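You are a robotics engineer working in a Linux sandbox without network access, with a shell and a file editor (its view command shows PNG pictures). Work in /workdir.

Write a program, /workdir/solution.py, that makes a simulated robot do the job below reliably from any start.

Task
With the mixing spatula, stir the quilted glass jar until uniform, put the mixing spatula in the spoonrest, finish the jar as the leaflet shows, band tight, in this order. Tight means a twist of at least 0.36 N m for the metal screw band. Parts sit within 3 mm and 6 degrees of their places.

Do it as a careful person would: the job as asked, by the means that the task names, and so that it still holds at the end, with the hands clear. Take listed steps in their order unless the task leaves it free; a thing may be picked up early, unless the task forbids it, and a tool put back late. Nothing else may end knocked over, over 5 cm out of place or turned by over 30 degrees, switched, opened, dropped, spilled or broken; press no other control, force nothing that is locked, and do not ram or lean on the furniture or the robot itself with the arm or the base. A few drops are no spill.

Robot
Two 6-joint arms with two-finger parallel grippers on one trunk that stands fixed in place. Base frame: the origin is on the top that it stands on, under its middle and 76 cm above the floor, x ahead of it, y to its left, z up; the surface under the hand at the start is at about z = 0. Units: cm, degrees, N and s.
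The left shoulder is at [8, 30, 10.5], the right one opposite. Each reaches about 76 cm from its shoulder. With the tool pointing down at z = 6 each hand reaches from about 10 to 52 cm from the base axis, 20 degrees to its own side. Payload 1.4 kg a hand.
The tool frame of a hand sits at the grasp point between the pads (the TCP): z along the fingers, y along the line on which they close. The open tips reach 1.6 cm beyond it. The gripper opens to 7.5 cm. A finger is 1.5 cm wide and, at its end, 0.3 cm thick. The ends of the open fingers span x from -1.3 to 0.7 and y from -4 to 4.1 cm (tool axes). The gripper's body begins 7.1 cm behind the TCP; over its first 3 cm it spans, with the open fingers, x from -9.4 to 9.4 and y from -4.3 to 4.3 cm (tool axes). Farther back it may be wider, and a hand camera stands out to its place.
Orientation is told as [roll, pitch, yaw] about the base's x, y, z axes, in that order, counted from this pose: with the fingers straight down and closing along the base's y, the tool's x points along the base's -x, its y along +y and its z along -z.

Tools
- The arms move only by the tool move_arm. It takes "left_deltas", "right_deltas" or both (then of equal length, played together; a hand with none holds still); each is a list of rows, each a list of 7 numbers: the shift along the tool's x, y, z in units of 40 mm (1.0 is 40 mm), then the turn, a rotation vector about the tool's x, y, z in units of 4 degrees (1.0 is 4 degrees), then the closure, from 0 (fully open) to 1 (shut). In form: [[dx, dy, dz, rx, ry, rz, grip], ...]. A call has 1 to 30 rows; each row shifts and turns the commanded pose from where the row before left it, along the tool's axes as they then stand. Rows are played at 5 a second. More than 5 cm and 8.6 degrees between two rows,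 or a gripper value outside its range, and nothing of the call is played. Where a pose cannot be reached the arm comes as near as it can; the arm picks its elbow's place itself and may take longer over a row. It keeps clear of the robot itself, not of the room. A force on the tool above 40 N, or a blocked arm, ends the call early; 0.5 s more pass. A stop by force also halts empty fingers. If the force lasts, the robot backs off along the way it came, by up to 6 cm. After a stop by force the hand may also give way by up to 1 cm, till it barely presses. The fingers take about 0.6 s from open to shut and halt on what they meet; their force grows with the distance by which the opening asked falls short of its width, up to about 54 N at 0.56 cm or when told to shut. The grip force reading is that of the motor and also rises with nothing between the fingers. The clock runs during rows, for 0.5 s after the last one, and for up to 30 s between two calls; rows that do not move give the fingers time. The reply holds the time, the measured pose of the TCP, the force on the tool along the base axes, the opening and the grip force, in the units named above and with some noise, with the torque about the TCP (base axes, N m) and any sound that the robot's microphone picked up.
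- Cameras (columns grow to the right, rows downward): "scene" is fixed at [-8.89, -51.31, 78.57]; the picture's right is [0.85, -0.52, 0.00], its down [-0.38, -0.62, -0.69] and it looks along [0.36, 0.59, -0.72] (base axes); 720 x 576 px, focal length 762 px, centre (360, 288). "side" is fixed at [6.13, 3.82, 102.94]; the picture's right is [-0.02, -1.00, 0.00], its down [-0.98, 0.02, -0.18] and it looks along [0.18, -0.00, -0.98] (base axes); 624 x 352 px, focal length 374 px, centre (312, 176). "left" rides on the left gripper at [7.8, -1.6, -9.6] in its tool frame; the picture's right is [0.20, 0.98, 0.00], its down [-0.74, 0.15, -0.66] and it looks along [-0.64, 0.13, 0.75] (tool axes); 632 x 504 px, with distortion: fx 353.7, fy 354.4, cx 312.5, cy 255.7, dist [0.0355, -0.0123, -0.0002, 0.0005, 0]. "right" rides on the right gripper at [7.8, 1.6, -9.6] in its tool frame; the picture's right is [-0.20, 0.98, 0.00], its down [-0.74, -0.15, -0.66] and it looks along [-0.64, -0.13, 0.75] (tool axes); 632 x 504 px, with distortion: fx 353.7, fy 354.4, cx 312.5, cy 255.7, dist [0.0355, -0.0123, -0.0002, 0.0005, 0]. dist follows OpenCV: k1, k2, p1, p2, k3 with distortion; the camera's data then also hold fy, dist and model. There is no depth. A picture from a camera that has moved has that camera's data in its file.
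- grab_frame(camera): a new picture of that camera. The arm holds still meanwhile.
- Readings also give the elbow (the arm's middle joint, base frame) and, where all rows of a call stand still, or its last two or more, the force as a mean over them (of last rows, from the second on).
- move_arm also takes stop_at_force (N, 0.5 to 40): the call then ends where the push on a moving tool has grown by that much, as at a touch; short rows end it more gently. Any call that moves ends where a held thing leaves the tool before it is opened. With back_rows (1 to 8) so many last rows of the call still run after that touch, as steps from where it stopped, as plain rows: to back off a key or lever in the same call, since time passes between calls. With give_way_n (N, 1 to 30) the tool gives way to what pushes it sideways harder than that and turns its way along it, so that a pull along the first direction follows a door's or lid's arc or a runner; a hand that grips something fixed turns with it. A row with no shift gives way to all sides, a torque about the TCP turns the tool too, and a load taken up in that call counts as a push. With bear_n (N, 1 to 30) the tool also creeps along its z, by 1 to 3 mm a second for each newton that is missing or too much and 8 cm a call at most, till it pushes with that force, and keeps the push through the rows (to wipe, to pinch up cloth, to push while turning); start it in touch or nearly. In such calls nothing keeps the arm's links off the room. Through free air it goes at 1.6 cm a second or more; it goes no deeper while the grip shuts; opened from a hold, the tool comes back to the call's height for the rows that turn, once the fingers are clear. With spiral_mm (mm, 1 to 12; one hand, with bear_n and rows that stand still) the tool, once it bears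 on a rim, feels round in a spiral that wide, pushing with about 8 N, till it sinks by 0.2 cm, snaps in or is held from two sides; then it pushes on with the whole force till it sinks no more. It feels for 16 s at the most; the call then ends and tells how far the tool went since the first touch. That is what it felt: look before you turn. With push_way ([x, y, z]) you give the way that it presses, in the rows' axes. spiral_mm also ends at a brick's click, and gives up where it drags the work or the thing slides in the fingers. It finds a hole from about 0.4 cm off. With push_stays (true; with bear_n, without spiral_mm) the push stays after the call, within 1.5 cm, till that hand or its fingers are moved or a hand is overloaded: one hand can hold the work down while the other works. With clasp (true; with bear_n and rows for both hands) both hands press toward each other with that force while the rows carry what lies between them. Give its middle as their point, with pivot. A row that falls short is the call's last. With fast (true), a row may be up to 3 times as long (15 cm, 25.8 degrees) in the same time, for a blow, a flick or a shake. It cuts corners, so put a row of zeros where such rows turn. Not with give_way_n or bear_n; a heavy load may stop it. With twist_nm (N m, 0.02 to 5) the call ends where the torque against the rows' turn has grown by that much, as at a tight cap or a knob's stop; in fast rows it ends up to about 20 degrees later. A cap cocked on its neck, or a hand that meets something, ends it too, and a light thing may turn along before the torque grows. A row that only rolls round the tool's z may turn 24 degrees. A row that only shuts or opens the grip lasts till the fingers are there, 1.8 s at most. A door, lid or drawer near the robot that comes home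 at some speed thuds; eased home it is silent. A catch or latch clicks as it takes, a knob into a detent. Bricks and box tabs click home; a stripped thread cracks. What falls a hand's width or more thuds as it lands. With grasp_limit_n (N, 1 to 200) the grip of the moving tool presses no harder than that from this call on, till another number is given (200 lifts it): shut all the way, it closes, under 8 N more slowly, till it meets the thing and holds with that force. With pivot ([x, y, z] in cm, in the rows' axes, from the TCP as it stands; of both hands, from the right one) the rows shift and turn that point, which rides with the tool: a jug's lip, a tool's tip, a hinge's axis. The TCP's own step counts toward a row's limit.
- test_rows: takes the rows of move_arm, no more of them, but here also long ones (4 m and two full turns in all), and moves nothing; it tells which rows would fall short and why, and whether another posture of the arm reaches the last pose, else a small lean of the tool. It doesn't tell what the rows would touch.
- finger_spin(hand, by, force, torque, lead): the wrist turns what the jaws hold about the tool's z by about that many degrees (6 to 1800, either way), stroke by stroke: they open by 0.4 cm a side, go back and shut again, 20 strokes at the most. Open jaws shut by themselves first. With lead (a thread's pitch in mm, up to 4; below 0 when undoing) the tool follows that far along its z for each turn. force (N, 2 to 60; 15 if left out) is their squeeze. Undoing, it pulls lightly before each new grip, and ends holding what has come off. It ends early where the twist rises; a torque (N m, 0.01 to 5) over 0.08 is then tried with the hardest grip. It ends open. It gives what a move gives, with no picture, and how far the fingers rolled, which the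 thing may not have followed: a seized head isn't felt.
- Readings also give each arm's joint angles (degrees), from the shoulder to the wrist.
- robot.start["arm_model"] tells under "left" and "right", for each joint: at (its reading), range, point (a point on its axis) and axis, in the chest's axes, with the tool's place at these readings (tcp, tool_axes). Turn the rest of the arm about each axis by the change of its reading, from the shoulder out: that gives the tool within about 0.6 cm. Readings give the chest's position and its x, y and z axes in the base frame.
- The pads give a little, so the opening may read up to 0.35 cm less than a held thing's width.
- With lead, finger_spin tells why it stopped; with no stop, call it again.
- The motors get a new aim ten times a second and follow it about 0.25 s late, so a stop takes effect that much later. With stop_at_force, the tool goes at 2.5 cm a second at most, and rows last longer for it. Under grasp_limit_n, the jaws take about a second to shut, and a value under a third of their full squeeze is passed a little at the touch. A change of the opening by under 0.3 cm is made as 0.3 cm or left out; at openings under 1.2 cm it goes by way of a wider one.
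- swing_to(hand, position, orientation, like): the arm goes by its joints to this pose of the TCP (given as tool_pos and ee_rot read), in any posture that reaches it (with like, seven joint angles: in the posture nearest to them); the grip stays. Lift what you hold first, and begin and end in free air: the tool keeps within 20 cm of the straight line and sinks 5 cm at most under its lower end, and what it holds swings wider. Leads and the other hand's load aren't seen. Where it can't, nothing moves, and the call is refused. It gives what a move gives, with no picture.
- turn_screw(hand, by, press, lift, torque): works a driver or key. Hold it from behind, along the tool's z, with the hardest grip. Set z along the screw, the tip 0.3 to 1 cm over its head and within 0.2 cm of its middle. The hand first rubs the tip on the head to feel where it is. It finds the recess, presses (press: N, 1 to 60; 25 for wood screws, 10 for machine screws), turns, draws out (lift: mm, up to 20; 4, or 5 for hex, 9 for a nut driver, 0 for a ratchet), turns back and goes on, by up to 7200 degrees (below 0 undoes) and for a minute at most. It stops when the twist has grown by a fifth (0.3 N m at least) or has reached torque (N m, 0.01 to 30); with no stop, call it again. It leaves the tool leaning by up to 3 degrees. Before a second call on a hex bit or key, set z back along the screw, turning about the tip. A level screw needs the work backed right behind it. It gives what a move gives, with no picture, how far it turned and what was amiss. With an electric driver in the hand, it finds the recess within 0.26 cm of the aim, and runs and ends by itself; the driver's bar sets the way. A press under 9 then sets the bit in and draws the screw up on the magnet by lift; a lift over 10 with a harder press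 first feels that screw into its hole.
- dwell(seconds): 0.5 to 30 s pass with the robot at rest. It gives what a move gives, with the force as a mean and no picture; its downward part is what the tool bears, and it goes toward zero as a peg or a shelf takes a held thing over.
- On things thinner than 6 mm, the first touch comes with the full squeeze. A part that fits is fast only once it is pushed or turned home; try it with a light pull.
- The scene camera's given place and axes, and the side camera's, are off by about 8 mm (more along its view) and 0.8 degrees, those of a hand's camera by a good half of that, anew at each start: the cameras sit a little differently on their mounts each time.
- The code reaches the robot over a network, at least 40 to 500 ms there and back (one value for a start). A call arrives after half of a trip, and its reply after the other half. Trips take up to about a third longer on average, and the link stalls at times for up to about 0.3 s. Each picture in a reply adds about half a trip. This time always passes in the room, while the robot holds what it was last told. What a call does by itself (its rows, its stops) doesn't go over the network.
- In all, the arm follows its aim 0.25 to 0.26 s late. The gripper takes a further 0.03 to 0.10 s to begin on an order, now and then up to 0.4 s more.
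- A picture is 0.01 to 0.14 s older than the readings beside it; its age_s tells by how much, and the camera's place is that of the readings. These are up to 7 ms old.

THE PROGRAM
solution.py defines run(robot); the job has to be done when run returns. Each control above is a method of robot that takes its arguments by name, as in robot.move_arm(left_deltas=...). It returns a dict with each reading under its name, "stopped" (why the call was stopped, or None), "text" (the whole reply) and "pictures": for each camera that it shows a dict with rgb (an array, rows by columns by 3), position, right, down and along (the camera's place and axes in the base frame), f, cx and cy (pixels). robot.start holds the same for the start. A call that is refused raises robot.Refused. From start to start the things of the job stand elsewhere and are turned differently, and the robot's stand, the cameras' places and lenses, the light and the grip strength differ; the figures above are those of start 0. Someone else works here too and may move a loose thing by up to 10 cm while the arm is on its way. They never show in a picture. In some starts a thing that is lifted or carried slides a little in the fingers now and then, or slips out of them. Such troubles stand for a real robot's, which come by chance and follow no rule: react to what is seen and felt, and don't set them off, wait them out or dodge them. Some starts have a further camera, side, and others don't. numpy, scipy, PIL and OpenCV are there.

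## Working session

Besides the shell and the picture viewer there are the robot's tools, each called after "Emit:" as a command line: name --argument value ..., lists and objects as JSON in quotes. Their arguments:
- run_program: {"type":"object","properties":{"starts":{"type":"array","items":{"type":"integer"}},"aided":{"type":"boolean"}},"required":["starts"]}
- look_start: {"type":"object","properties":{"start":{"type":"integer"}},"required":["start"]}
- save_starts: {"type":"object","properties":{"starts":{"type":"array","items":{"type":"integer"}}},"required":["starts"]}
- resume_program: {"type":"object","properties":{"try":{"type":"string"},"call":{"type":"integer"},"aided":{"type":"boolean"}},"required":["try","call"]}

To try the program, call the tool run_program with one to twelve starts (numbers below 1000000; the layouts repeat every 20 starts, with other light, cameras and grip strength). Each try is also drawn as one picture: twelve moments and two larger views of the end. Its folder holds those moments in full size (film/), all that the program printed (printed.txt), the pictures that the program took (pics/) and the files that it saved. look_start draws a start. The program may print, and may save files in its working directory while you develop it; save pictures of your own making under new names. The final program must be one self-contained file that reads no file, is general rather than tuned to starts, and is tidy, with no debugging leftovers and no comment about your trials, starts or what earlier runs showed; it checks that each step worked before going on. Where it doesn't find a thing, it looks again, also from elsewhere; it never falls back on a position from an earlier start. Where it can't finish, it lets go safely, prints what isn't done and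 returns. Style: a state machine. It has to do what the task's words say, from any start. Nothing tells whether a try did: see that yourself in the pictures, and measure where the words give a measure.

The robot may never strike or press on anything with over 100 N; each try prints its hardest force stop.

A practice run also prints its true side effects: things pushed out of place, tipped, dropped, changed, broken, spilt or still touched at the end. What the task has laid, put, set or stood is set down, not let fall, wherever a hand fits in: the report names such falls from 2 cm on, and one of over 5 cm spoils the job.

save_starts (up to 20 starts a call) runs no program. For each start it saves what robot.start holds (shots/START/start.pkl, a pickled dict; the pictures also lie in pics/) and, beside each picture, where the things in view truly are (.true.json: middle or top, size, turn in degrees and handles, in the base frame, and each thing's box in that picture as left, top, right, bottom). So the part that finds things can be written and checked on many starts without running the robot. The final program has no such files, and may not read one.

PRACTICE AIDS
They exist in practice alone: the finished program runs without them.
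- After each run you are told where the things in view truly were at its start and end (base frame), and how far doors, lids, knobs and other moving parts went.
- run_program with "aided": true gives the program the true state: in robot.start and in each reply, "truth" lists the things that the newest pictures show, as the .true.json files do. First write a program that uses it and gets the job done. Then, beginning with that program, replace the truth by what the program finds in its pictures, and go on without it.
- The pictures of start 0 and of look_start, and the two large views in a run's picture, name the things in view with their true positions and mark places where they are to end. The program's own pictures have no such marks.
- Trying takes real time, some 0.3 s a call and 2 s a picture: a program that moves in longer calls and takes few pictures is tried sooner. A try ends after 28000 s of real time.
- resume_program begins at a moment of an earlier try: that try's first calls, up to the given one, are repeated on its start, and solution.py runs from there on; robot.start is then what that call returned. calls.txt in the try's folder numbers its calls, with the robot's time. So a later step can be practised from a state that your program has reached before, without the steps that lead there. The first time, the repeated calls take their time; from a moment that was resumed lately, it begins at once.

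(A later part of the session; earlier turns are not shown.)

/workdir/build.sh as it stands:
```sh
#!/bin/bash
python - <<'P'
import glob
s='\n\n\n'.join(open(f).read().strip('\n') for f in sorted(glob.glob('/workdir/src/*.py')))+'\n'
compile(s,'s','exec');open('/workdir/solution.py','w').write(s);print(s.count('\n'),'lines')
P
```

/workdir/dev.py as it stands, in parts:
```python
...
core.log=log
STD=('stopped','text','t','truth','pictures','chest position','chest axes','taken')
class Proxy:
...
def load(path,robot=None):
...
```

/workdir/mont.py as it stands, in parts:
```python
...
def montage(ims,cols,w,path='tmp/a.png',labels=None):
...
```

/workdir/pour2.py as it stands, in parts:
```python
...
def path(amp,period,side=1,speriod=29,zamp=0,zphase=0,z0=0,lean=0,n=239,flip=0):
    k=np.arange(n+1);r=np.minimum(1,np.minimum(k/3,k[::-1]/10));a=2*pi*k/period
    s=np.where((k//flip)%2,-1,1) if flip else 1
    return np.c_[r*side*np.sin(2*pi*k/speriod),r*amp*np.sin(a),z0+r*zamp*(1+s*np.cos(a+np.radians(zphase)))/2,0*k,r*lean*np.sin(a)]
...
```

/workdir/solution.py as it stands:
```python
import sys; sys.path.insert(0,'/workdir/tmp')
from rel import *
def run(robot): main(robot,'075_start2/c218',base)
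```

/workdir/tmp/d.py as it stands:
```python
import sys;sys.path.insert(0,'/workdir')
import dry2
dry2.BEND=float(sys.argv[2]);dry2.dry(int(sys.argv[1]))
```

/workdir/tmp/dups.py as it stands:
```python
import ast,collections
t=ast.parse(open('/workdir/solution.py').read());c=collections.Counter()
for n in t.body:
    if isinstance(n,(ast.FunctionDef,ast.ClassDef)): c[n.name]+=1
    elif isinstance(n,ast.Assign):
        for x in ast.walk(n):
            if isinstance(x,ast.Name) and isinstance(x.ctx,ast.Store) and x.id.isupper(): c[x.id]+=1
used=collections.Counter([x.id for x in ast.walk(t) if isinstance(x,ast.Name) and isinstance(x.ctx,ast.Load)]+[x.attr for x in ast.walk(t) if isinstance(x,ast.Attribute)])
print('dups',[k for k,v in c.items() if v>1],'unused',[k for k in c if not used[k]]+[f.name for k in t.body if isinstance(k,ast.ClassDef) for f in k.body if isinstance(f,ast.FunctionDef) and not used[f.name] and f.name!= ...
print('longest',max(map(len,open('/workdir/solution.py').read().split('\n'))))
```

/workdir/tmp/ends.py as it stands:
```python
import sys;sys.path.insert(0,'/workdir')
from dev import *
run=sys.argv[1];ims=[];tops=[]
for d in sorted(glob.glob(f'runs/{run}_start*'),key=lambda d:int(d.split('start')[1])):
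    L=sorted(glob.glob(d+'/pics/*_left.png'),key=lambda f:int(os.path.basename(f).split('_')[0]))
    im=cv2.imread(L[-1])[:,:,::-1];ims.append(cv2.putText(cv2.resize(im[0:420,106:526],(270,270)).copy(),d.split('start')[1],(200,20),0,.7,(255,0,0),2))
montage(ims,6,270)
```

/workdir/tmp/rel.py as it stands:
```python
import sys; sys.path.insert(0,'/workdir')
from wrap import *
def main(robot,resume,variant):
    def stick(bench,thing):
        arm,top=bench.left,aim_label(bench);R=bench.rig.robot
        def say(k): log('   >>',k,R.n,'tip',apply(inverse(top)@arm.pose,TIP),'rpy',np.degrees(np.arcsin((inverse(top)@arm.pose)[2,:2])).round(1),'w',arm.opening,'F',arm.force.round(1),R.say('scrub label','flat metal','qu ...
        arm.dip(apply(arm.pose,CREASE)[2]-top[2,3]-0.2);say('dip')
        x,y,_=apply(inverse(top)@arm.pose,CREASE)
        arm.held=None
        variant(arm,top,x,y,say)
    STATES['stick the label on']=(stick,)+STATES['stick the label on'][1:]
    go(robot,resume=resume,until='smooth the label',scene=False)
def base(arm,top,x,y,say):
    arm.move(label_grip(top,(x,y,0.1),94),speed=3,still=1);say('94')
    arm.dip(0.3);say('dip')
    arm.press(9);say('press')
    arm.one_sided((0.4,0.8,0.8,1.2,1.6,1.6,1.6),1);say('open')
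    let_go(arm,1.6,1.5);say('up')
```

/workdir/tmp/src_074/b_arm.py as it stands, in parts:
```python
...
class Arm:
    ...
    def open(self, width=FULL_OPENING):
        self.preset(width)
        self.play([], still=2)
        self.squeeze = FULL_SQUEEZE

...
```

Emit:
resume_program --try "075_start2" --call 218 --aided true

```text
start 2: the program ran to its end; ended at 495 s after 24 calls; force stops 0; side effects: none; picture: runs/076_start2/film.png
truly, at the start (base frame, cm): mixing spatula middle [17.6, -14.3, 0.3], turned -10.0 degrees; quilted glass jar middle [31.1, 5.1, 5.1], turned -90.0 degrees; spoonrest inside top [42.0, -7.5, 0.4], turned -90.0 degrees; flat metal lid middle [20.5, 13.7, 2.1], turned -82.0 degrees; round scrub label middle [43.4, 30.4, 3.9], turned -90.0 degrees; jar collar middle [42.2, 12.1, 1.7], turned -90.0 degrees; small wooden scoop middle [46.6, 24.0, 4.5], turned -90.0 degrees; essential oil vial middle [46.6, 18.5, 3.6], turned -90.0 degrees; metal screw band middle [28.5, 24.9, 0.8], turned -60.0 degrees; jar finishing board middle [43.0, 19.5, 2.0], turned -90.0 degrees; lid middle [33.5, 41.5, 7.5], turned -80.0 degrees; vanilla cap middle [26.0, 34.5, 9.8], turned -78.0 degrees; medium measuring spoon middle [30.9, -25.0, 0.6], turned 7.0 degrees; small measuring spoon middle [29.1, -29.9, 0.5], turned -2.0 degrees; lavender oil bottle middle [33.5, 41.5, 4.0], turned -80.0 degrees; vanilla extract bottle middle [26.0, 34.5, 5.1], turned -78.0 degrees
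truly, at the end (base frame, cm): mixing spatula middle [17.6, -14.3, 0.3], turned -10.0 degrees; quilted glass jar middle [31.0, 5.8, 5.1], turned -90.0 degrees; spoonrest inside top [42.0, -7.5, 0.4], turned -90.0 degrees; flat metal lid middle [31.1, 5.9, 10.2], turned 14.0 degrees; round scrub label middle [31.1, 5.9, 10.4], turned -86.0 degrees; jar collar middle [42.2, 12.1, 1.7], turned -90.0 degrees; small wooden scoop middle [46.6, 24.0, 4.5], turned -90.0 degrees; essential oil vial middle [46.6, 18.5, 3.6], turned -90.0 degrees; metal screw band middle [31.0, 5.8, 9.7], turned 13.0 degrees; large measuring spoon middle [31.5, -4.2, 0.9], turned 20.0 degrees; wooden lid rest middle [20.5, 13.7, 1.0], turned -82.0 degrees; spoonrest middle [42.0, -7.5, 0.6], turned -90.0 degrees; medium measuring spoon middle [30.9, -25.0, 0.6], turned 7.0 degrees; jar finishing board middle [43.0, 19.5, 2.0], turned -90.0 degrees; small measuring spoon middle [29.1, -29.9, 0.5], turned -2.0 degrees; ramekin middle [51.5, -23.0, 2.3], turned -90.0 degrees
until 242
```

```bash
cd /workdir; grep -vE "fit [0-9]+ label" runs/076_start2/log.txt | cut -c1-260; grep -E "~ [0-9]+ lid" runs/075_start2/log.txt; grep -E "flat metal" -c runs/075_start2/log.txt
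```

```text
== stick the label on call 218 t 0 07:05:55
   fit 0 band  ['r222'] [30.67  5.52  8.68] y-1 t0 q0.83 d0.45 T [31.0, 5.8, 9.7] 
   fit 1 band  ['r225'] [30.65  5.53  8.66] y-1 t0 q0.73 d0.07 T [31.0, 5.8, 9.7] 
   fit 2 band  ['l224'] [30.78  5.57  8.76] y-1 t0 q0.64 d0.22 T [31.0, 5.8, 9.7] 
   fit 10 band  ['r228'] [30.66  5.54  8.66] y-1 t0 q0.76 d0.14 T [31.0, 5.8, 9.7] 
   fit 11 band  ['l227'] [30.82  5.59  8.8 ] y-1 t0 q0.77 d0.27 T [31.0, 5.8, 9.7] 
   fit 19 band  ['r234'] [30.65  5.55  8.64] y-1 t0 q0.76 d0.18 T [31.0, 5.8, 9.7] 
   fit 20 band  ['l233'] [30.82  5.56  8.79] y-1 t0 q0.78 d0.26 T [31.0, 5.8, 9.7] 
   >> dip 235 tip [-0.83 -0.78  0.82] rpy [ 6.2 11.3] w 0.02 F [-1.4  0.3  3.7] scrub label [31.1, 5.9, 10.8] y-89.0 t0 | flat metal [31.1, 5.9, 10.2] y11.0 t0 | quilted [31.0, 5.8, 5.1] y-89.0 t0
   >> 94 236 tip [-0.81 -0.74  0.79] rpy [ 3.6 -2.6] w 0.02 F [-1.5  0.5  3.2] scrub label [31.1, 5.9, 10.8] y-89.0 t0 | flat metal [31.0, 5.9, 10.2] y11.0 t0 | quilted [31.0, 5.8, 5.1] y-89.0 t0
   >> dip 237 tip [-0.77 -0.75  0.84] rpy [ 3.7 -2.5] w 0.02 F [-0.6  0.4  3.3] scrub label [31.1, 5.9, 10.8] y-89.0 t0 | flat metal [31.0, 5.9, 10.2] y11.0 t0 | quilted [31.0, 5.8, 5.1] y-89.0 t0
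   >> press 238 tip [-0.76 -0.82  0.74] rpy [ 3.6 -2.6] w 0.02 F [ 0.1 -0.4  8.2] scrub label [31.0, 5.9, 10.8] y-89.0 t0 | flat metal [31.0, 5.9, 10.2] y11.0 t0 | quilted [31.0, 5.8, 5.1] y-89.0 t0
   one_sided 239 1.58
   >> open 239 tip [-1.48 -1.16  0.28] rpy [ 3.1 -3.1] w 1.58 F [ 1.9 -1.4  7.2] scrub label [31.0, 5.8, 10.7] y-86.0 t0 | flat metal [31.0, 5.8, 10.2] y14.0 t0 | quilted [31.0, 5.8, 5.1] y-89.0 t0
      ~ 240 label [31.1  5.9 10.4] y-86 t0
   >> up 242 tip [-1.52 -0.83  2.19] rpy [ 1.8 -0.9] w 1.58 F [ 1.6 -0.9  1.1] scrub label [31.1, 5.9, 10.4] y-86.0 t0 | flat metal [31.1, 5.9, 10.2] y14.0 t0 | quilted [31.0, 5.8, 5.1] y-90.0 t0
end call 242 t 494.9 07:08:57
      ~ 80 lid [30.9  5.1 10.2] y8 t0
      ~ 120 lid [31.1  5.5 10.2] y11 t1
      ~ 171 lid [30.9  5.7 10.3] y12 t1
      ~ 196 lid [31.1  5.9 10.3] y11 t1
      ~ 236 lid [31.   5.8 10.2] y25 t0
0
```

```bash
cd /workdir; ./build.sh; python tmp/dups.py; cp solution.py tmp/sol_077.py; rm -rf tmp/src_077; cp -r src tmp/src_077; python -m pyflakes solution.py 2>&1 | head; grep -nE "open\(|pickle|/workdir|truth|import " solution.py | grep -vE "\.open\(|def open" ; python tmp/d.py 12 20
```

```text
2020 lines
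dups [] unused ['run']
longest 108
python3.13: No module named pyflakes
5:import itertools
7:import cv2
8:import numpy as np
9:from scipy import ndimage
10:from scipy.spatial.transform import Rotation
12 {} t 737 calls 269 stir/hands -0.4@sweep:142; tighten band/joint 0.8@tighten_band:136; tighten band/spatula 0.6@hold_jar:98; tighten band/hands -0.0@twist_band:112; take label/collar 0.0@hold_board:32; stick label on/joint 0.5@stick_label:113; take collar/vial 0.6@pick_up:22
```

Emit:
run_program --starts '[120,121,122,123,124,125,126,127,128,129,130,131]'

```text
start 120: the program ran to its end; ended at 1091 s after 538 calls; force stops 0; side effects: none; picture: runs/077_start120/film.png
truly, at the start (base frame, cm): mixing spatula middle [16.3, -14.1, 0.3], turned -16.0 degrees; quilted glass jar middle [31.1, 5.1, 5.1], turned -90.0 degrees; spoonrest inside top [42.0, -7.5, 0.4], turned -90.0 degrees; flat metal lid middle [21.0, 13.7, 2.1], turned -93.0 degrees; round scrub label middle [43.4, 30.4, 3.9], turned -90.0 degrees; jar collar middle [42.2, 12.1, 1.7], turned -90.0 degrees; small wooden scoop middle [46.6, 24.0, 4.5], turned -90.0 degrees; essential oil vial middle [46.6, 18.5, 3.6], turned -90.0 degrees; metal screw band middle [28.5, 24.9, 0.8], turned -60.0 degrees; jar finishing board middle [43.0, 19.5, 2.0], turned -90.0 degrees; lid middle [33.5, 41.5, 7.5], turned -80.0 degrees; vanilla cap middle [26.0, 34.5, 9.8], turned -78.0 degrees; medium measuring spoon middle [30.9, -25.0, 0.6], turned 7.0 degrees; small measuring spoon middle [29.1, -29.9, 0.5], turned -2.0 degrees; lavender oil bottle middle [33.5, 41.5, 4.0], turned -80.0 degrees; vanilla extract bottle middle [26.0, 34.5, 5.1], turned -78.0 degrees
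truly, at the end (base frame, cm): mixing spatula middle [42.3, -7.2, 0.7], turned 90.0 degrees; quilted glass jar middle [31.6, 5.3, 5.1], turned -92.0 degrees; spoonrest inside top [42.0, -7.5, 0.4], turned -90.0 degrees; flat metal lid middle [31.6, 5.3, 10.2], turned -8.0 degrees; round scrub label middle [31.6, 5.4, 10.4], turned -96.0 degrees; jar collar middle [31.6, 5.2, 10.0], turned -89.0 degrees; small wooden scoop middle [31.7, 0.4, 10.2], turned -88.0 degrees; essential oil vial middle [31.5, 10.1, 9.8], turned -90.0 degrees; metal screw band middle [31.6, 5.3, 9.7], turned -49.0 degrees; vanilla cap middle [26.0, 34.5, 9.8], turned -78.0 degrees; vanilla extract bottle middle [26.0, 34.5, 5.1], turned -78.0 degrees; lid middle [33.5, 41.5, 7.5], turned -80.0 degrees; small measuring spoon middle [29.1, -29.9, 0.5], turned -2.0 degrees; medium measuring spoon middle [30.9, -25.0, 0.6], turned 7.0 degrees; lavender oil bottle middle [33.5, 41.5, 4.0], turned -80.0 degrees; lid middle [30.0, 48.5, 7.5], turned -105.0 degrees
truly, parts that move: kitchen scale tare button slides from 0 (shut) to 2 (open) mm: -0 at the start, -0 to -0 on the way, -0 at the end
  the lid has slid aside
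The jar is finished.

start 121: the program ran to its end; ended at 1338 s after 509 calls; force stops 0; side effects: none; picture: runs/077_start121/film.png
truly, at the start (base frame, cm): mixing spatula middle [25.9, -13.3, 0.3], turned -12.0 degrees; quilted glass jar middle [31.1, 5.1, 5.1], turned -90.0 degrees; spoonrest inside top [42.0, -7.5, 0.4], turned -90.0 degrees; flat metal lid middle [21.4, 16.1, 2.1], turned -90.0 degrees; round scrub label middle [43.2, 30.9, 3.9], turned -91.0 degrees; jar collar middle [41.8, 12.6, 1.7], turned -91.0 degrees; small wooden scoop middle [46.4, 24.5, 4.5], turned -91.0 degrees; essential oil vial middle [46.3, 19.0, 3.6], turned -91.0 degrees; metal screw band middle [28.5, 24.9, 0.8], turned -60.0 degrees; jar finishing board middle [42.7, 20.0, 2.0], turned -91.0 degrees; lid middle [33.5, 41.5, 7.5], turned -80.0 degrees; vanilla cap middle [26.0, 34.5, 9.8], turned -78.0 degrees; medium measuring spoon middle [30.9, -25.0, 0.6], turned 7.0 degrees; small measuring spoon middle [29.1, -29.9, 0.5], turned -2.0 degrees; lavender oil bottle middle [33.5, 41.5, 4.0], turned -80.0 degrees; vanilla extract bottle middle [26.0, 34.5, 5.1], turned -78.0 degrees
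truly, at the end (base frame, cm): mixing spatula middle [41.9, -7.5, 0.7], turned 90.0 degrees; quilted glass jar middle [31.5, 5.5, 5.1], turned -93.0 degrees; spoonrest inside top [42.0, -7.5, 0.4], turned -90.0 degrees; flat metal lid middle [31.5, 5.5, 10.2], turned -97.0 degrees; round scrub label middle [31.5, 5.6, 10.4], turned -96.0 degrees; jar collar middle [31.4, 5.4, 10.0], turned -90.0 degrees; small wooden scoop middle [31.4, 0.6, 10.2], turned -88.0 degrees; essential oil vial middle [31.5, 10.3, 9.8], turned -91.0 degrees; metal screw band middle [31.5, 5.5, 9.7], turned 18.0 degrees; vanilla cap middle [26.0, 34.5, 9.8], turned -78.0 degrees; vanilla extract bottle middle [26.0, 34.5, 5.1], turned -78.0 degrees; lid middle [33.5, 41.5, 7.5], turned -80.0 degrees; small measuring spoon middle [29.1, -29.9, 0.5], turned -2.0 degrees; medium measuring spoon middle [30.9, -25.0, 0.6], turned 7.0 degrees; lavender oil bottle middle [33.5, 41.5, 4.0], turned -80.0 degrees; lid middle [30.0, 48.5, 7.5], turned -105.0 degrees
truly, parts that move: kitchen scale tare button slides from 0 (shut) to 2 (open) mm: -0 at the start, -0 to -0 on the way, -0 at the end
The jar is finished.

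start 122: the program ran to its end; ended at 1291 s after 546 calls; force stops 0; side effects: none; picture: runs/077_start122/film.png
truly, at the start (base frame, cm): mixing spatula middle [17.6, -14.3, 0.3], turned -10.0 degrees; quilted glass jar middle [31.1, 5.1, 5.1], turned -90.0 degrees; spoonrest inside top [42.0, -7.5, 0.4], turned -90.0 degrees; flat metal lid middle [20.5, 13.7, 2.1], turned -82.0 degrees; round scrub label middle [43.4, 30.4, 3.9], turned -90.0 degrees; jar collar middle [42.2, 12.1, 1.7], turned -90.0 degrees; small wooden scoop middle [46.6, 24.0, 4.5], turned -90.0 degrees; essential oil vial middle [46.6, 18.5, 3.6], turned -90.0 degrees; metal screw band middle [28.5, 24.9, 0.8], turned -60.0 degrees; jar finishing board middle [43.0, 19.5, 2.0], turned -90.0 degrees; lid middle [33.5, 41.5, 7.5], turned -80.0 degrees; vanilla cap middle [26.0, 34.5, 9.8], turned -78.0 degrees; medium measuring spoon middle [30.9, -25.0, 0.6], turned 7.0 degrees; small measuring spoon middle [29.1, -29.9, 0.5], turned -2.0 degrees; lavender oil bottle middle [33.5, 41.5, 4.0], turned -80.0 degrees; vanilla extract bottle middle [26.0, 34.5, 5.1], turned -78.0 degrees
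truly, at the end (base frame, cm): mixing spatula middle [41.6, -8.0, 0.7], turned 91.0 degrees; quilted glass jar middle [31.4, 5.4, 5.1], turned -91.0 degrees; spoonrest inside top [42.0, -7.5, 0.4], turned -90.0 degrees; flat metal lid middle [31.5, 5.5, 10.2], turned 19.0 degrees; round scrub label middle [31.4, 5.5, 10.4], turned -85.0 degrees; jar collar middle [31.5, 5.5, 10.0], turned -88.0 degrees; small wooden scoop middle [31.6, 0.6, 10.1], turned -88.0 degrees; essential oil vial middle [31.3, 10.3, 9.8], turned -88.0 degrees; metal screw band middle [31.4, 5.4, 9.7], turned 10.0 degrees; vanilla cap middle [26.0, 34.5, 9.8], turned -78.0 degrees; vanilla extract bottle middle [26.0, 34.5, 5.1], turned -78.0 degrees; lid middle [33.5, 41.5, 7.5], turned -80.0 degrees; small measuring spoon middle [29.1, -29.9, 0.5], turned -2.0 degrees; medium measuring spoon middle [30.9, -25.0, 0.6], turned 7.0 degrees; lavender oil bottle middle [33.5, 41.5, 4.0], turned -80.0 degrees; lid middle [30.0, 48.5, 7.5], turned -105.0 degrees
The jar is finished.

start 123: the program ran to its end; ended at 1035 s after 485 calls; force stops 0; side effects: none; picture: runs/077_start123/film.png
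truly, at the start (base frame, cm): mixing spatula middle [28.2, -18.2, 0.3], turned 1.0 degrees; quilted glass jar middle [31.1, 5.1, 5.1], turned -90.0 degrees; spoonrest inside top [42.0, -7.5, 0.4], turned -90.0 degrees; flat metal lid middle [22.7, 14.5, 2.1], turned -71.0 degrees; round scrub label middle [43.4, 30.4, 3.9], turned -90.0 degrees; jar collar middle [42.2, 12.1, 1.7], turned -90.0 degrees; small wooden scoop middle [46.6, 24.0, 4.5], turned -90.0 degrees; essential oil vial middle [46.6, 18.5, 3.6], turned -90.0 degrees; metal screw band middle [28.5, 24.9, 0.8], turned -60.0 degrees; jar finishing board middle [43.0, 19.5, 2.0], turned -90.0 degrees; lid middle [33.5, 41.5, 7.5], turned -80.0 degrees; vanilla cap middle [26.0, 34.5, 9.8], turned -78.0 degrees; medium measuring spoon middle [30.9, -25.0, 0.6], turned 7.0 degrees; small measuring spoon middle [29.1, -29.9, 0.5], turned -2.0 degrees; lavender oil bottle middle [33.5, 41.5, 4.0], turned -80.0 degrees; vanilla extract bottle middle [26.0, 34.5, 5.1], turned -78.0 degrees
truly, at the end (base frame, cm): mixing spatula middle [41.6, -7.5, 0.7], turned 91.0 degrees; quilted glass jar middle [31.4, 5.4, 5.1], turned -92.0 degrees; spoonrest inside top [42.0, -7.5, 0.4], turned -90.0 degrees; flat metal lid middle [31.4, 5.4, 10.2], turned -68.0 degrees; round scrub label middle [31.3, 5.3, 10.4], turned -94.0 degrees; jar collar middle [31.5, 5.3, 10.0], turned -89.0 degrees; small wooden scoop middle [31.5, 0.4, 10.2], turned -89.0 degrees; essential oil vial middle [31.4, 10.2, 9.8], turned -93.0 degrees; metal screw band middle [31.4, 5.4, 9.7], turned 20.0 degrees; vanilla cap middle [26.0, 34.5, 9.8], turned -78.0 degrees; vanilla extract bottle middle [26.0, 34.5, 5.1], turned -78.0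 degrees; lid middle [33.5, 41.5, 7.5], turned -80.0 degrees; small measuring spoon middle [29.1, -29.9, 0.5], turned -2.0 degrees; medium measuring spoon middle [30.9, -25.0, 0.6], turned 7.0 degrees; lavender oil bottle middle [33.5, 41.5, 4.0], turned -80.0 degrees; lid middle [30.0, 48.5, 7.5], turned -105.0 degrees
truly, parts that move: kitchen scale tare button slides from 0 (shut) to 2 (open) mm: -0 at the start, -0 to -0 on the way, -0 at the end
The jar is finished.

start 124: the program ran to its end; ended at 1151 s after 505 calls; force stops 0; side effects: none; picture: runs/077_start124/film.png
truly, at the start (base frame, cm): mixing spatula middle [27.0, -16.6, 0.3], turned -18.0 degrees; quilted glass jar middle [31.1, 5.1, 5.1], turned -90.0 degrees; spoonrest inside top [42.0, -7.5, 0.4], turned -90.0 degrees; flat metal lid middle [21.3, 15.0, 2.1], turned -87.0 degrees; round scrub label middle [43.4, 30.4, 3.9], turned -90.0 degrees; jar collar middle [42.2, 12.1, 1.7], turned -90.0 degrees; small wooden scoop middle [46.6, 24.0, 4.5], turned -90.0 degrees; essential oil vial middle [46.6, 18.5, 3.6], turned -90.0 degrees; metal screw band middle [28.5, 24.9, 0.8], turned -60.0 degrees; jar finishing board middle [43.0, 19.5, 2.0], turned -90.0 degrees; lid middle [33.5, 41.5, 7.5], turned -80.0 degrees; vanilla cap middle [26.0, 34.5, 9.8], turned -78.0 degrees; medium measuring spoon middle [30.9, -25.0, 0.6], turned 7.0 degrees; small measuring spoon middle [29.1, -29.9, 0.5], turned -2.0 degrees; lavender oil bottle middle [33.5, 41.5, 4.0], turned -80.0 degrees; vanilla extract bottle middle [26.0, 34.5, 5.1], turned -78.0 degrees
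truly, at the end (base frame, cm): mixing spatula middle [41.8, -7.6, 0.7], turned 89.0 degrees; quilted glass jar middle [31.3, 5.4, 5.1], turned -91.0 degrees; spoonrest inside top [42.0, -7.5, 0.4], turned -90.0 degrees; flat metal lid middle [31.3, 5.4, 10.2], turned -78.0 degrees; round scrub label middle [31.3, 5.4, 10.4], turned -86.0 degrees; jar collar middle [31.3, 5.4, 10.0], turned -89.0 degrees; small wooden scoop middle [31.4, 0.6, 10.2], turned -89.0 degrees; essential oil vial middle [31.1, 10.2, 9.8], turned -91.0 degrees; metal screw band middle [31.3, 5.4, 9.7], turned 113.0 degrees; vanilla cap middle [26.0, 34.5, 9.8], turned -78.0 degrees; vanilla extract bottle middle [26.0, 34.5, 5.1], turned -78.0 degrees; lid middle [33.5, 41.5, 7.5], turned -80.0 degrees; small measuring spoon middle [29.1, -29.9, 0.5], turned -2.0 degrees; medium measuring spoon middle [30.9, -25.0, 0.6], turned 7.0 degrees; lavender oil bottle middle [33.5, 41.5, 4.0], turned -80.0 degrees; lid middle [30.0, 48.5, 7.5], turned -105.0 degrees
truly, parts that move: kitchen scale tare button slides from 0 (shut) to 2 (open) mm: -0 at the start, -0 to -0 on the way, -0 at the end
The jar is finished.

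start 125: the program ran to its end; ended at 1133 s after 503 calls; force stops 0; side effects: none; picture: runs/077_start125/film.png
truly, at the start (base frame, cm): mixing spatula middle [17.8, -17.6, 0.3], turned -2.0 degrees; quilted glass jar middle [31.1, 5.1, 5.1], turned -90.0 degrees; spoonrest inside top [42.0, -7.5, 0.4], turned -90.0 degrees; flat metal lid middle [24.4, 15.5, 2.1], turned -77.0 degrees; round scrub label middle [43.4, 30.4, 3.9], turned -90.0 degrees; jar collar middle [42.2, 12.1, 1.7], turned -90.0 degrees; small wooden scoop middle [46.6, 24.0, 4.5], turned -90.0 degrees; essential oil vial middle [46.6, 18.5, 3.6], turned -90.0 degrees; metal screw band middle [28.5, 24.9, 0.8], turned -60.0 degrees; jar finishing board middle [43.0, 19.5, 2.0], turned -90.0 degrees; lid middle [33.5, 41.5, 7.5], turned -80.0 degrees; vanilla cap middle [26.0, 34.5, 9.8], turned -78.0 degrees; medium measuring spoon middle [30.9, -25.0, 0.6], turned 7.0 degrees; small measuring spoon middle [29.1, -29.9, 0.5], turned -2.0 degrees; lavender oil bottle middle [33.5, 41.5, 4.0], turned -80.0 degrees; vanilla extract bottle middle [26.0, 34.5, 5.1], turned -78.0 degrees
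truly, at the end (base frame, cm): mixing spatula middle [41.7, -7.7, 0.7], turned 89.0 degrees; quilted glass jar middle [31.4, 5.5, 5.1], turned -92.0 degrees; spoonrest inside top [42.0, -7.5, 0.4], turned -90.0 degrees; flat metal lid middle [31.3, 5.5, 10.2], turned -66.0 degrees; round scrub label middle [31.4, 5.5, 10.4], turned -90.0 degrees; jar collar middle [31.4, 5.5, 10.0], turned -90.0 degrees; small wooden scoop middle [31.4, 0.6, 10.2], turned -89.0 degrees; essential oil vial middle [31.4, 10.4, 9.8], turned -89.0 degrees; metal screw band middle [31.4, 5.5, 9.7], turned 35.0 degrees; vanilla cap middle [26.0, 34.5, 9.8], turned -78.0 degrees; vanilla extract bottle middle [26.0, 34.5, 5.1], turned -78.0 degrees; lid middle [33.5, 41.5, 7.5], turned -80.0 degrees; small measuring spoon middle [29.1, -29.9, 0.5], turned -2.0 degrees; medium measuring spoon middle [30.9, -25.0, 0.6], turned 7.0 degrees; lavender oil bottle middle [33.5, 41.5, 4.0], turned -80.0 degrees; lid middle [30.0, 48.5, 7.5], turned -105.0 degrees
truly, parts that move: kitchen scale tare button slides from 0 (shut) to 2 (open) mm: -0 at the start, -0 to -0 on the way, -0 at the end
The jar is finished.

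start 126: the program ran to its end; ended at 1013 s after 480 calls; force stops 0; side effects: none; picture: runs/077_start126/film.png
truly, at the start (base frame, cm): mixing spatula middle [26.5, -16.3, 0.3], turned -25.0 degrees; quilted glass jar middle [31.1, 5.1, 5.1], turned -90.0 degrees; spoonrest inside top [42.0, -7.5, 0.4], turned -90.0 degrees; flat metal lid middle [23.9, 15.5, 2.1], turned -83.0 degrees; round scrub label middle [43.4, 30.4, 3.9], turned -90.0 degrees; jar collar middle [42.2, 12.1, 1.7], turned -90.0 degrees; small wooden scoop middle [46.6, 24.0, 4.5], turned -90.0 degrees; essential oil vial middle [46.6, 18.5, 3.6], turned -90.0 degrees; metal screw band middle [28.5, 24.9, 0.8], turned -60.0 degrees; jar finishing board middle [43.0, 19.5, 2.0], turned -90.0 degrees; lid middle [33.5, 41.5, 7.5], turned -80.0 degrees; vanilla cap middle [26.0, 34.5, 9.8], turned -78.0 degrees; medium measuring spoon middle [30.9, -25.0, 0.6], turned 7.0 degrees; small measuring spoon middle [29.1, -29.9, 0.5], turned -2.0 degrees; lavender oil bottle middle [33.5, 41.5, 4.0], turned -80.0 degrees; vanilla extract bottle middle [26.0, 34.5, 5.1], turned -78.0 degrees
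truly, at the end (base frame, cm): mixing spatula middle [41.8, -7.3, 0.8], turned 90.0 degrees; quilted glass jar middle [31.3, 5.6, 5.1], turned -93.0 degrees; spoonrest inside top [42.0, -7.5, 0.4], turned -90.0 degrees; flat metal lid middle [31.4, 5.6, 10.2], turned -79.0 degrees; round scrub label middle [31.3, 5.8, 10.4], turned -88.0 degrees; jar collar middle [31.4, 5.5, 10.0], turned -90.0 degrees; small wooden scoop middle [31.4, 0.7, 10.2], turned -90.0 degrees; essential oil vial middle [31.4, 10.4, 9.8], turned -86.0 degrees; metal screw band middle [31.3, 5.6, 9.7], turned 22.0 degrees; vanilla cap middle [26.0, 34.5, 9.8], turned -78.0 degrees; vanilla extract bottle middle [26.0, 34.5, 5.1], turned -78.0 degrees; lid middle [33.5, 41.5, 7.5], turned -80.0 degrees; small measuring spoon middle [29.1, -29.9, 0.5], turned -2.0 degrees; medium measuring spoon middle [30.9, -25.0, 0.6], turned 7.0 degrees; lavender oil bottle middle [33.5, 41.5, 4.0], turned -80.0 degrees; lid middle [30.0, 48.5, 7.5], turned -105.0 degrees
truly, parts that move: kitchen scale tare button slides from 0 (shut) to 2 (open) mm: -0 at the start, -0 to -0 on the way, -0 at the end
The jar is finished.

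start 127: the program ran to its end; ended at 1088 s after 499 calls; force stops 0; side effects: none; picture: runs/077_start127/film.png
truly, at the start (base frame, cm): mixing spatula middle [19.8, -16.6, 0.3], turned -2.0 degrees; quilted glass jar middle [31.1, 5.1, 5.1], turned -90.0 degrees; spoonrest inside top [42.0, -7.5, 0.4], turned -90.0 degrees; flat metal lid middle [25.3, 15.3, 2.1], turned -90.0 degrees; round scrub label middle [43.1, 29.9, 3.9], turned -91.0 degrees; jar collar middle [41.7, 11.6, 1.7], turned -91.0 degrees; small wooden scoop middle [46.2, 23.4, 4.5], turned -91.0 degrees; essential oil vial middle [46.2, 17.9, 3.6], turned -91.0 degrees; metal screw band middle [28.5, 24.9, 0.8], turned -60.0 degrees; jar finishing board middle [42.6, 19.0, 2.0], turned -91.0 degrees; lid middle [33.5, 41.5, 7.5], turned -80.0 degrees; vanilla cap middle [26.0, 34.5, 9.8], turned -78.0 degrees; medium measuring spoon middle [30.9, -25.0, 0.6], turned 7.0 degrees; small measuring spoon middle [29.1, -29.9, 0.5], turned -2.0 degrees; lavender oil bottle middle [33.5, 41.5, 4.0], turned -80.0 degrees; vanilla extract bottle middle [26.0, 34.5, 5.1], turned -78.0 degrees
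truly, at the end (base frame, cm): mixing spatula middle [42.0, -6.9, 0.7], turned 91.0 degrees; quilted glass jar middle [31.7, 5.0, 5.1], turned -92.0 degrees; spoonrest inside top [42.0, -7.5, 0.4], turned -90.0 degrees; flat metal lid middle [31.7, 5.0, 10.2], turned -73.0 degrees; round scrub label middle [31.8, 4.9, 10.4], turned -89.0 degrees; jar collar middle [31.7, 5.0, 10.0], turned -90.0 degrees; small wooden scoop middle [31.6, 0.2, 10.2], turned -90.0 degrees; essential oil vial middle [31.7, 9.9, 9.8], turned -91.0 degrees; metal screw band middle [31.7, 5.0, 9.7], turned 119.0 degrees; vanilla cap middle [26.0, 34.5, 9.8], turned -78.0 degrees; vanilla extract bottle middle [26.0, 34.5, 5.1], turned -78.0 degrees; lid middle [33.5, 41.5, 7.5], turned -80.0 degrees; small measuring spoon middle [29.1, -29.9, 0.5], turned -2.0 degrees; medium measuring spoon middle [30.9, -25.0, 0.6], turned 7.0 degrees; lavender oil bottle middle [33.5, 41.5, 4.0], turned -80.0 degrees; lid middle [30.0, 48.5, 7.5], turned -105.0 degrees
The jar is finished.

start 128: the program ran to its end; ended at 1036 s after 469 calls; force stops 0; side effects: none; picture: runs/077_start128/film.png
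truly, at the start (base frame, cm): mixing spatula middle [24.7, -13.4, 0.3], turned -8.0 degrees; quilted glass jar middle [31.1, 5.1, 5.1], turned -90.0 degrees; spoonrest inside top [42.0, -7.5, 0.4], turned -90.0 degrees; flat metal lid middle [26.0, 14.8, 2.1], turned -86.0 degrees; round scrub label middle [42.6, 30.9, 3.9], turned -88.0 degrees; jar collar middle [41.9, 12.6, 1.7], turned -88.0 degrees; small wooden scoop middle [46.0, 24.6, 4.5], turned -88.0 degrees; essential oil vial middle [46.1, 19.1, 3.6], turned -88.0 degrees; metal screw band middle [28.5, 24.9, 0.8], turned -60.0 degrees; jar finishing board middle [42.5, 20.0, 2.0], turned -88.0 degrees; lid middle [33.5, 41.5, 7.5], turned -80.0 degrees; vanilla cap middle [26.0, 34.5, 9.8], turned -78.0 degrees; medium measuring spoon middle [30.9, -25.0, 0.6], turned 7.0 degrees; small measuring spoon middle [29.1, -29.9, 0.5], turned -2.0 degrees; lavender oil bottle middle [33.5, 41.5, 4.0], turned -80.0 degrees; vanilla extract bottle middle [26.0, 34.5, 5.1], turned -78.0 degrees
truly, at the end (base frame, cm): mixing spatula middle [41.9, -7.9, 0.7], turned 90.0 degrees; quilted glass jar middle [31.5, 5.5, 5.1], turned -89.0 degrees; spoonrest inside top [42.0, -7.5, 0.4], turned -90.0 degrees; flat metal lid middle [31.5, 5.6, 10.2], turned -91.0 degrees; round scrub label middle [31.5, 5.6, 10.4], turned -86.0 degrees; jar collar middle [31.4, 5.5, 10.0], turned -90.0 degrees; small wooden scoop middle [31.4, 0.7, 10.2], turned -89.0 degrees; essential oil vial middle [31.4, 10.4, 9.8], turned -89.0 degrees; metal screw band middle [31.5, 5.5, 9.7], turned 2.0 degrees; vanilla cap middle [26.0, 34.5, 9.8], turned -78.0 degrees; vanilla extract bottle middle [26.0, 34.5, 5.1], turned -78.0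 degrees; lid middle [33.5, 41.5, 7.5], turned -80.0 degrees; small measuring spoon middle [29.1, -29.9, 0.5], turned -2.0 degrees; medium measuring spoon middle [30.9, -25.0, 0.6], turned 7.0 degrees; lavender oil bottle middle [33.5, 41.5, 4.0], turned -80.0 degrees; lid middle [30.0, 48.5, 7.5], turned -105.0 degrees
truly, parts that move: kitchen scale tare button slides from 0 (shut) to 2 (open) mm: -0 at the start, -0 to -0 on the way, -0 at the end
The jar is finished.

start 129: the program ran to its end; ended at 1039 s after 475 calls; force stops 0; side effects: none; picture: runs/077_start129/film.png
truly, at the start (base frame, cm): mixing spatula middle [25.7, -17.6, 0.3], turned -17.0 degrees; quilted glass jar middle [31.1, 5.1, 5.1], turned -90.0 degrees; spoonrest inside top [42.0, -7.5, 0.4], turned -90.0 degrees; flat metal lid middle [21.8, 13.7, 2.1], turned -98.0 degrees; round scrub label middle [43.2, 30.0, 3.9], turned -90.0 degrees; jar collar middle [42.0, 11.7, 1.7], turned -90.0 degrees; small wooden scoop middle [46.4, 23.6, 4.5], turned -90.0 degrees; essential oil vial middle [46.4, 18.1, 3.6], turned -90.0 degrees; metal screw band middle [28.5, 24.9, 0.8], turned -60.0 degrees; jar finishing board middle [42.8, 19.1, 2.0], turned -90.0 degrees; lid middle [33.5, 41.5, 7.5], turned -80.0 degrees; vanilla cap middle [26.0, 34.5, 9.8], turned -78.0 degrees; medium measuring spoon middle [30.9, -25.0, 0.6], turned 7.0 degrees; small measuring spoon middle [29.1, -29.9, 0.5], turned -2.0 degrees; lavender oil bottle middle [33.5, 41.5, 4.0], turned -80.0 degrees; vanilla extract bottle middle [26.0, 34.5, 5.1], turned -78.0 degrees
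truly, at the end (base frame, cm): mixing spatula middle [42.3, -7.7, 0.7], turned 91.0 degrees; quilted glass jar middle [31.7, 5.5, 5.1], turned -89.0 degrees; spoonrest inside top [42.0, -7.5, 0.4], turned -90.0 degrees; flat metal lid middle [31.8, 5.5, 10.2], turned 6.0 degrees; round scrub label middle [31.7, 5.5, 10.4], turned -89.0 degrees; jar collar middle [31.7, 5.5, 10.0], turned -90.0 degrees; small wooden scoop middle [31.6, 0.6, 10.2], turned -90.0 degrees; essential oil vial middle [31.6, 10.3, 9.8], turned -91.0 degrees; metal screw band middle [31.7, 5.5, 9.7], turned -44.0 degrees; vanilla cap middle [26.0, 34.5, 9.8], turned -78.0 degrees; vanilla extract bottle middle [26.0, 34.5, 5.1], turned -78.0 degrees; lid middle [33.5, 41.5, 7.5], turned -80.0 degrees; small measuring spoon middle [29.1, -29.9, 0.5], turned -2.0 degrees; medium measuring spoon middle [30.9, -25.0, 0.6], turned 7.0 degrees; lavender oil bottle middle [33.5, 41.5, 4.0], turned -80.0 degrees; lid middle [30.0, 48.5, 7.5], turned -105.0 degrees
truly, parts that move: kitchen scale tare button slides from 0 (shut) to 2 (open) mm: -0 at the start, -0 to -0 on the way, -0 at the end
The jar is finished.

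start 130: the program ran to its end; ended at 1196 s after 562 calls; force stops 0; side effects: none; picture: runs/077_start130/film.png
truly, at the start (base frame, cm): mixing spatula middle [16.6, -14.0, 0.3], turned 7.0 degrees; quilted glass jar middle [31.1, 5.1, 5.1], turned -90.0 degrees; spoonrest inside top [42.0, -7.5, 0.4], turned -90.0 degrees; flat metal lid middle [24.9, 15.5, 2.1], turned -89.0 degrees; round scrub label middle [43.4, 30.4, 3.9], turned -90.0 degrees; jar collar middle [42.2, 12.1, 1.7], turned -90.0 degrees; small wooden scoop middle [46.6, 24.0, 4.5], turned -90.0 degrees; essential oil vial middle [46.6, 18.5, 3.6], turned -90.0 degrees; metal screw band middle [28.5, 24.9, 0.8], turned -60.0 degrees; jar finishing board middle [43.0, 19.5, 2.0], turned -90.0 degrees; lid middle [33.5, 41.5, 7.5], turned -80.0 degrees; vanilla cap middle [26.0, 34.5, 9.8], turned -78.0 degrees; medium measuring spoon middle [30.9, -25.0, 0.6], turned 7.0 degrees; small measuring spoon middle [29.1, -29.9, 0.5], turned -2.0 degrees; lavender oil bottle middle [33.5, 41.5, 4.0], turned -80.0 degrees; vanilla extract bottle middle [26.0, 34.5, 5.1], turned -78.0 degrees
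truly, at the end (base frame, cm): mixing spatula middle [42.0, -6.6, 0.7], turned 91.0 degrees; quilted glass jar middle [31.6, 5.1, 5.1], turned -91.0 degrees; spoonrest inside top [42.0, -7.5, 0.4], turned -90.0 degrees; flat metal lid middle [31.6, 5.2, 10.2], turned -84.0 degrees; round scrub label middle [31.7, 5.1, 10.4], turned -90.0 degrees; jar collar middle [31.6, 5.2, 10.0], turned -89.0 degrees; small wooden scoop middle [31.7, 0.3, 10.1], turned -89.0 degrees; essential oil vial middle [31.6, 10.1, 9.8], turned -91.0 degrees; metal screw band middle [31.6, 5.1, 9.7], turned 10.0 degrees; vanilla cap middle [26.0, 34.5, 9.8], turned -78.0 degrees; vanilla extract bottle middle [26.0, 34.5, 5.1], turned -78.0 degrees; lid middle [33.5, 41.5, 7.5], turned -80.0 degrees; small measuring spoon middle [29.1, -29.9, 0.5], turned -2.0 degrees; medium measuring spoon middle [30.9, -25.0, 0.6], turned 7.0 degrees; lavender oil bottle middle [33.5, 41.5, 4.0], turned -80.0 degrees; lid middle [30.0, 48.5, 7.5], turned -105.0 degrees
truly, parts that move: kitchen scale tare button slides from 0 (shut) to 2 (open) mm: -0 at the start, -0 to -0 on the way, -0 at the end
  the spatula is no longer where it was
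The jar is finished.

start 131: the program ran to its end; ended at 1017 s after 520 calls; force stops 0; side effects: none; picture: runs/077_start131/film.png
truly, at the start (base frame, cm): mixing spatula middle [24.7, -19.0, 0.3], turned 3.0 degrees; quilted glass jar middle [31.1, 5.1, 5.1], turned -90.0 degrees; spoonrest inside top [42.0, -7.5, 0.4], turned -90.0 degrees; flat metal lid middle [20.4, 13.9, 2.1], turned -101.0 degrees; round scrub label middle [43.4, 30.4, 3.9], turned -90.0 degrees; jar collar middle [42.2, 12.1, 1.7], turned -90.0 degrees; small wooden scoop middle [46.6, 24.0, 4.5], turned -90.0 degrees; essential oil vial middle [46.6, 18.5, 3.6], turned -90.0 degrees; metal screw band middle [28.5, 24.9, 0.8], turned -60.0 degrees; jar finishing board middle [43.0, 19.5, 2.0], turned -90.0 degrees; lid middle [33.5, 41.5, 7.5], turned -80.0 degrees; vanilla cap middle [26.0, 34.5, 9.8], turned -78.0 degrees; medium measuring spoon middle [30.9, -25.0, 0.6], turned 7.0 degrees; small measuring spoon middle [29.1, -29.9, 0.5], turned -2.0 degrees; lavender oil bottle middle [33.5, 41.5, 4.0], turned -80.0 degrees; vanilla extract bottle middle [26.0, 34.5, 5.1], turned -78.0 degrees
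truly, at the end (base frame, cm): mixing spatula middle [42.0, -7.2, 0.7], turned 91.0 degrees; quilted glass jar middle [31.4, 5.5, 5.1], turned -90.0 degrees; spoonrest inside top [42.0, -7.5, 0.4], turned -90.0 degrees; flat metal lid middle [31.4, 5.5, 10.2], turned 9.0 degrees; round scrub label middle [31.5, 5.5, 10.4], turned -84.0 degrees; jar collar middle [31.4, 5.4, 10.0], turned -90.0 degrees; small wooden scoop middle [31.4, 0.5, 10.2], turned -89.0 degrees; essential oil vial middle [31.4, 10.2, 9.8], turned -88.0 degrees; metal screw band middle [31.4, 5.5, 9.7], turned 102.0 degrees; vanilla cap middle [26.0, 34.5, 9.8], turned -78.0 degrees; vanilla extract bottle middle [26.0, 34.5, 5.1], turned -78.0 degrees; lid middle [33.5, 41.5, 7.5], turned -80.0 degrees; small measuring spoon middle [29.1, -29.9, 0.5], turned -2.0 degrees; medium measuring spoon middle [30.9, -25.0, 0.6], turned 7.0 degrees; lavender oil bottle middle [33.5, 41.5, 4.0], turned -80.0 degrees; lid middle [30.0, 48.5, 7.5], turned -105.0 degrees
truly, parts that move: kitchen scale tare button slides from 0 (shut) to 2 (open) mm: -0 at the start, -0 to -0 on the way, -0 at the end
The jar is finished.
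```

```bash
cd /workdir; cmp solution.py tmp/sol_077.py && echo same; cmp solution.py runs/077_start120/solution.py && echo "same as run"; python tmp/ends.py 077; cp tmp/a.png tmp/ends077.png; cat runs/077_start*/printed.txt | sort | uniq -c; ls runs/077_start120/pics | head -80 | tr '\n' ' '
```

```text
same
same as run
      1   the lid has slid aside
      1   the spatula is no longer where it was
     12 The jar is finished.
000_left.json 000_left.png 000_right.json 000_right.png 000_scene.json 000_scene.png 000_side.json 000_side.png 007_left.json 007_left.png 010_left.json 010_left.png 012_left.json 012_left.png 014_left.json 014_left.png 017_left.json 017_left.png 019_left.json 019_left.png 022_left.json 022_left.png 024_left.json 024_left.png 027_left.json 027_left.png 029_left.json 029_left.png 032_left.json 032_left.png 034_left.json 034_left.png 037_left.json 037_left.png 039_left.json 039_left.png 043_right.json 043_right.png 046_right.json 046_right.png 048_right.json 048_right.png 051_right.json 051_right.png 053_right.json 053_right.png 055_right.json 055_right.png 058_right.json 058_right.png 060_right.json 060_right.png 063_right.json 063_right.png 065_right.json 065_right.png 067_right.json 067_right.png 070_right.json 070_right.png 072_right.json 072_right.png 074_right.json 074_right.png 080_right.json 080_right.png 082_right.json 082_right.png 102_right.json 102_right.png 105_right.json 105_right.png 107_right.json 107_right.png 116_left.json 116_left.png 119_left.json 119_left.png 125_left.json 125_left.png 
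```

View /workdir/tmp/ends077.png

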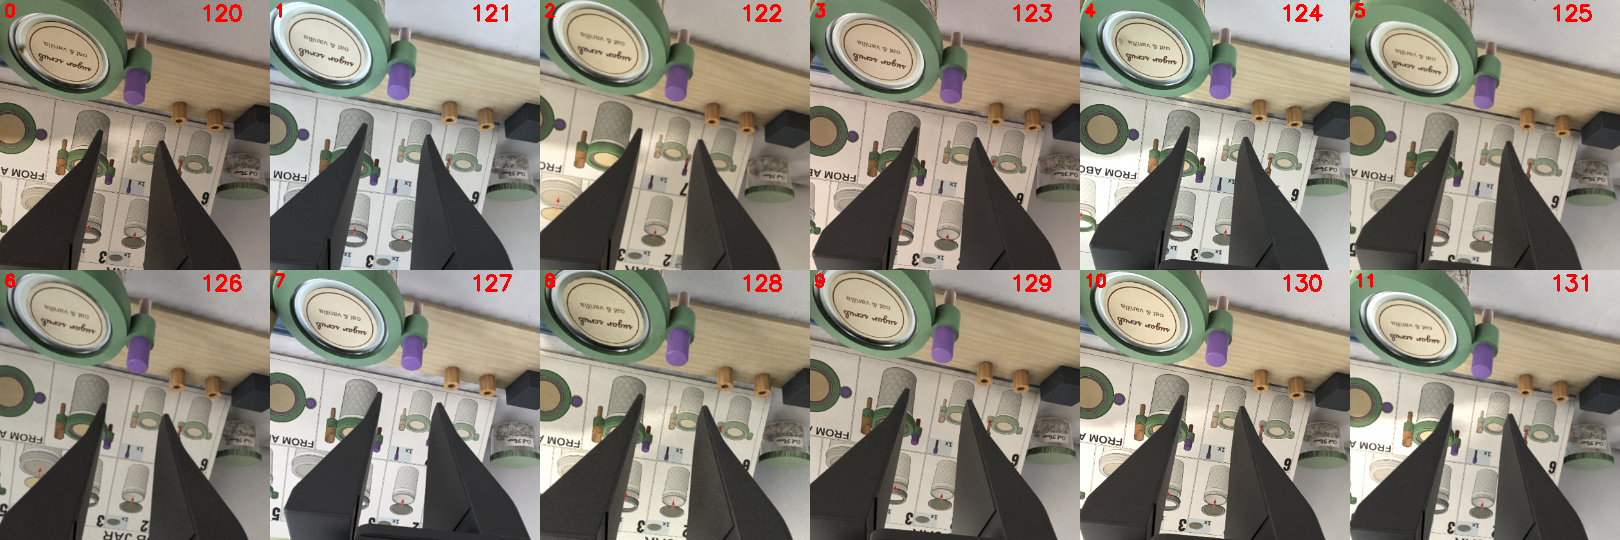

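```bash
cd /workdir; sed -n '/^def brown_share/,/^def stir(/p' src/h_stir.py | head -70; python - <<'P'
import sys;sys.path.insert(0,'/workdir')
from dev import *
import json
ims=[]
def num(f): return int(os.path.basename(f).split('_')[0])
for s in range(120,132):
    d=f'runs/077_start{s}/pics';best=None
    for f in sorted(glob.glob(d+'/*_left.png'),key=num):
        j=json.load(open(f[:-3]+'json'));P=np.array(j['position']);A=np.array(j['along'])
        v=np.array([31.2,5.2,5])-P
        if num(f)>75 and np.hypot(*v[:2])<3.5 and v@A>0:
            if best is None or num(f)-best[0]<60: best=(num(f),f,j,v)
    if best is None: print(s,'none');continue
    n,f,j,v=best;z=v@np.array(j['along']);u=int(j['cx']+j['f']*(v@np.array(j['right']))/z);w=int(j['cy']+j['f']*(v@np.array(j['down']))/z)
    im=cv2.copyMakeBorder(cv2.imread(f)[:,:,::-1],200,200,200,200,0)[w+90:w+310,u+90:u+310]
    ims.append(cv2.putText(cv2.resize(im,(270,270)).copy(),f'{s}:{n}',(130,20),0,.7,(255,0,0),2))
for s in (120,124):
    L=sorted(glob.glob(f'runs/077_start{s}/pics/*_left.png'),key=num)
    ims.append(cv2.resize(cv2.imread(L[-1])[:,:,::-1][0:170,106:276],(270,270)))
montage(ims,5,270)
P
```

```text
def brown_share(bench):
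    """Look down into the jar: how much of the top of its contents is brown."""
    arm, jar = bench.left, bench.place(Jar)
    rotation = hand_turn(arm.bearing_of(jar) + 105, -16)
    arm.travel(arm.posture(pose(jar[:3, 3] + 25.5 * Z - rotation @ arm.mount[:3, 3], rotation)))
    view = arm.look()
    jar, _ = fit_edges(Jar.edges, jar, [view], (0.35, 0.35, 0.2, 0, 0, 0))
    bench.park(arm)
    x, y = np.mgrid[-2.6:2.6:100j, -2.6:2.6:100j]
    image = np.log(cv2.GaussianBlur(view.rgb, (0, 0), 0.6) + np.float32(8))
    colours = sample(image, view.project(apply(jar, np.dstack([x, y, 5 + 0 * x]))))
    warm = (colours[..., 0] - colours[..., 2])[np.hypot(x, y) < 2.6]
    return np.mean(warm > np.percentile(warm, 10) + 0.3)


def stir(bench, thing):
```

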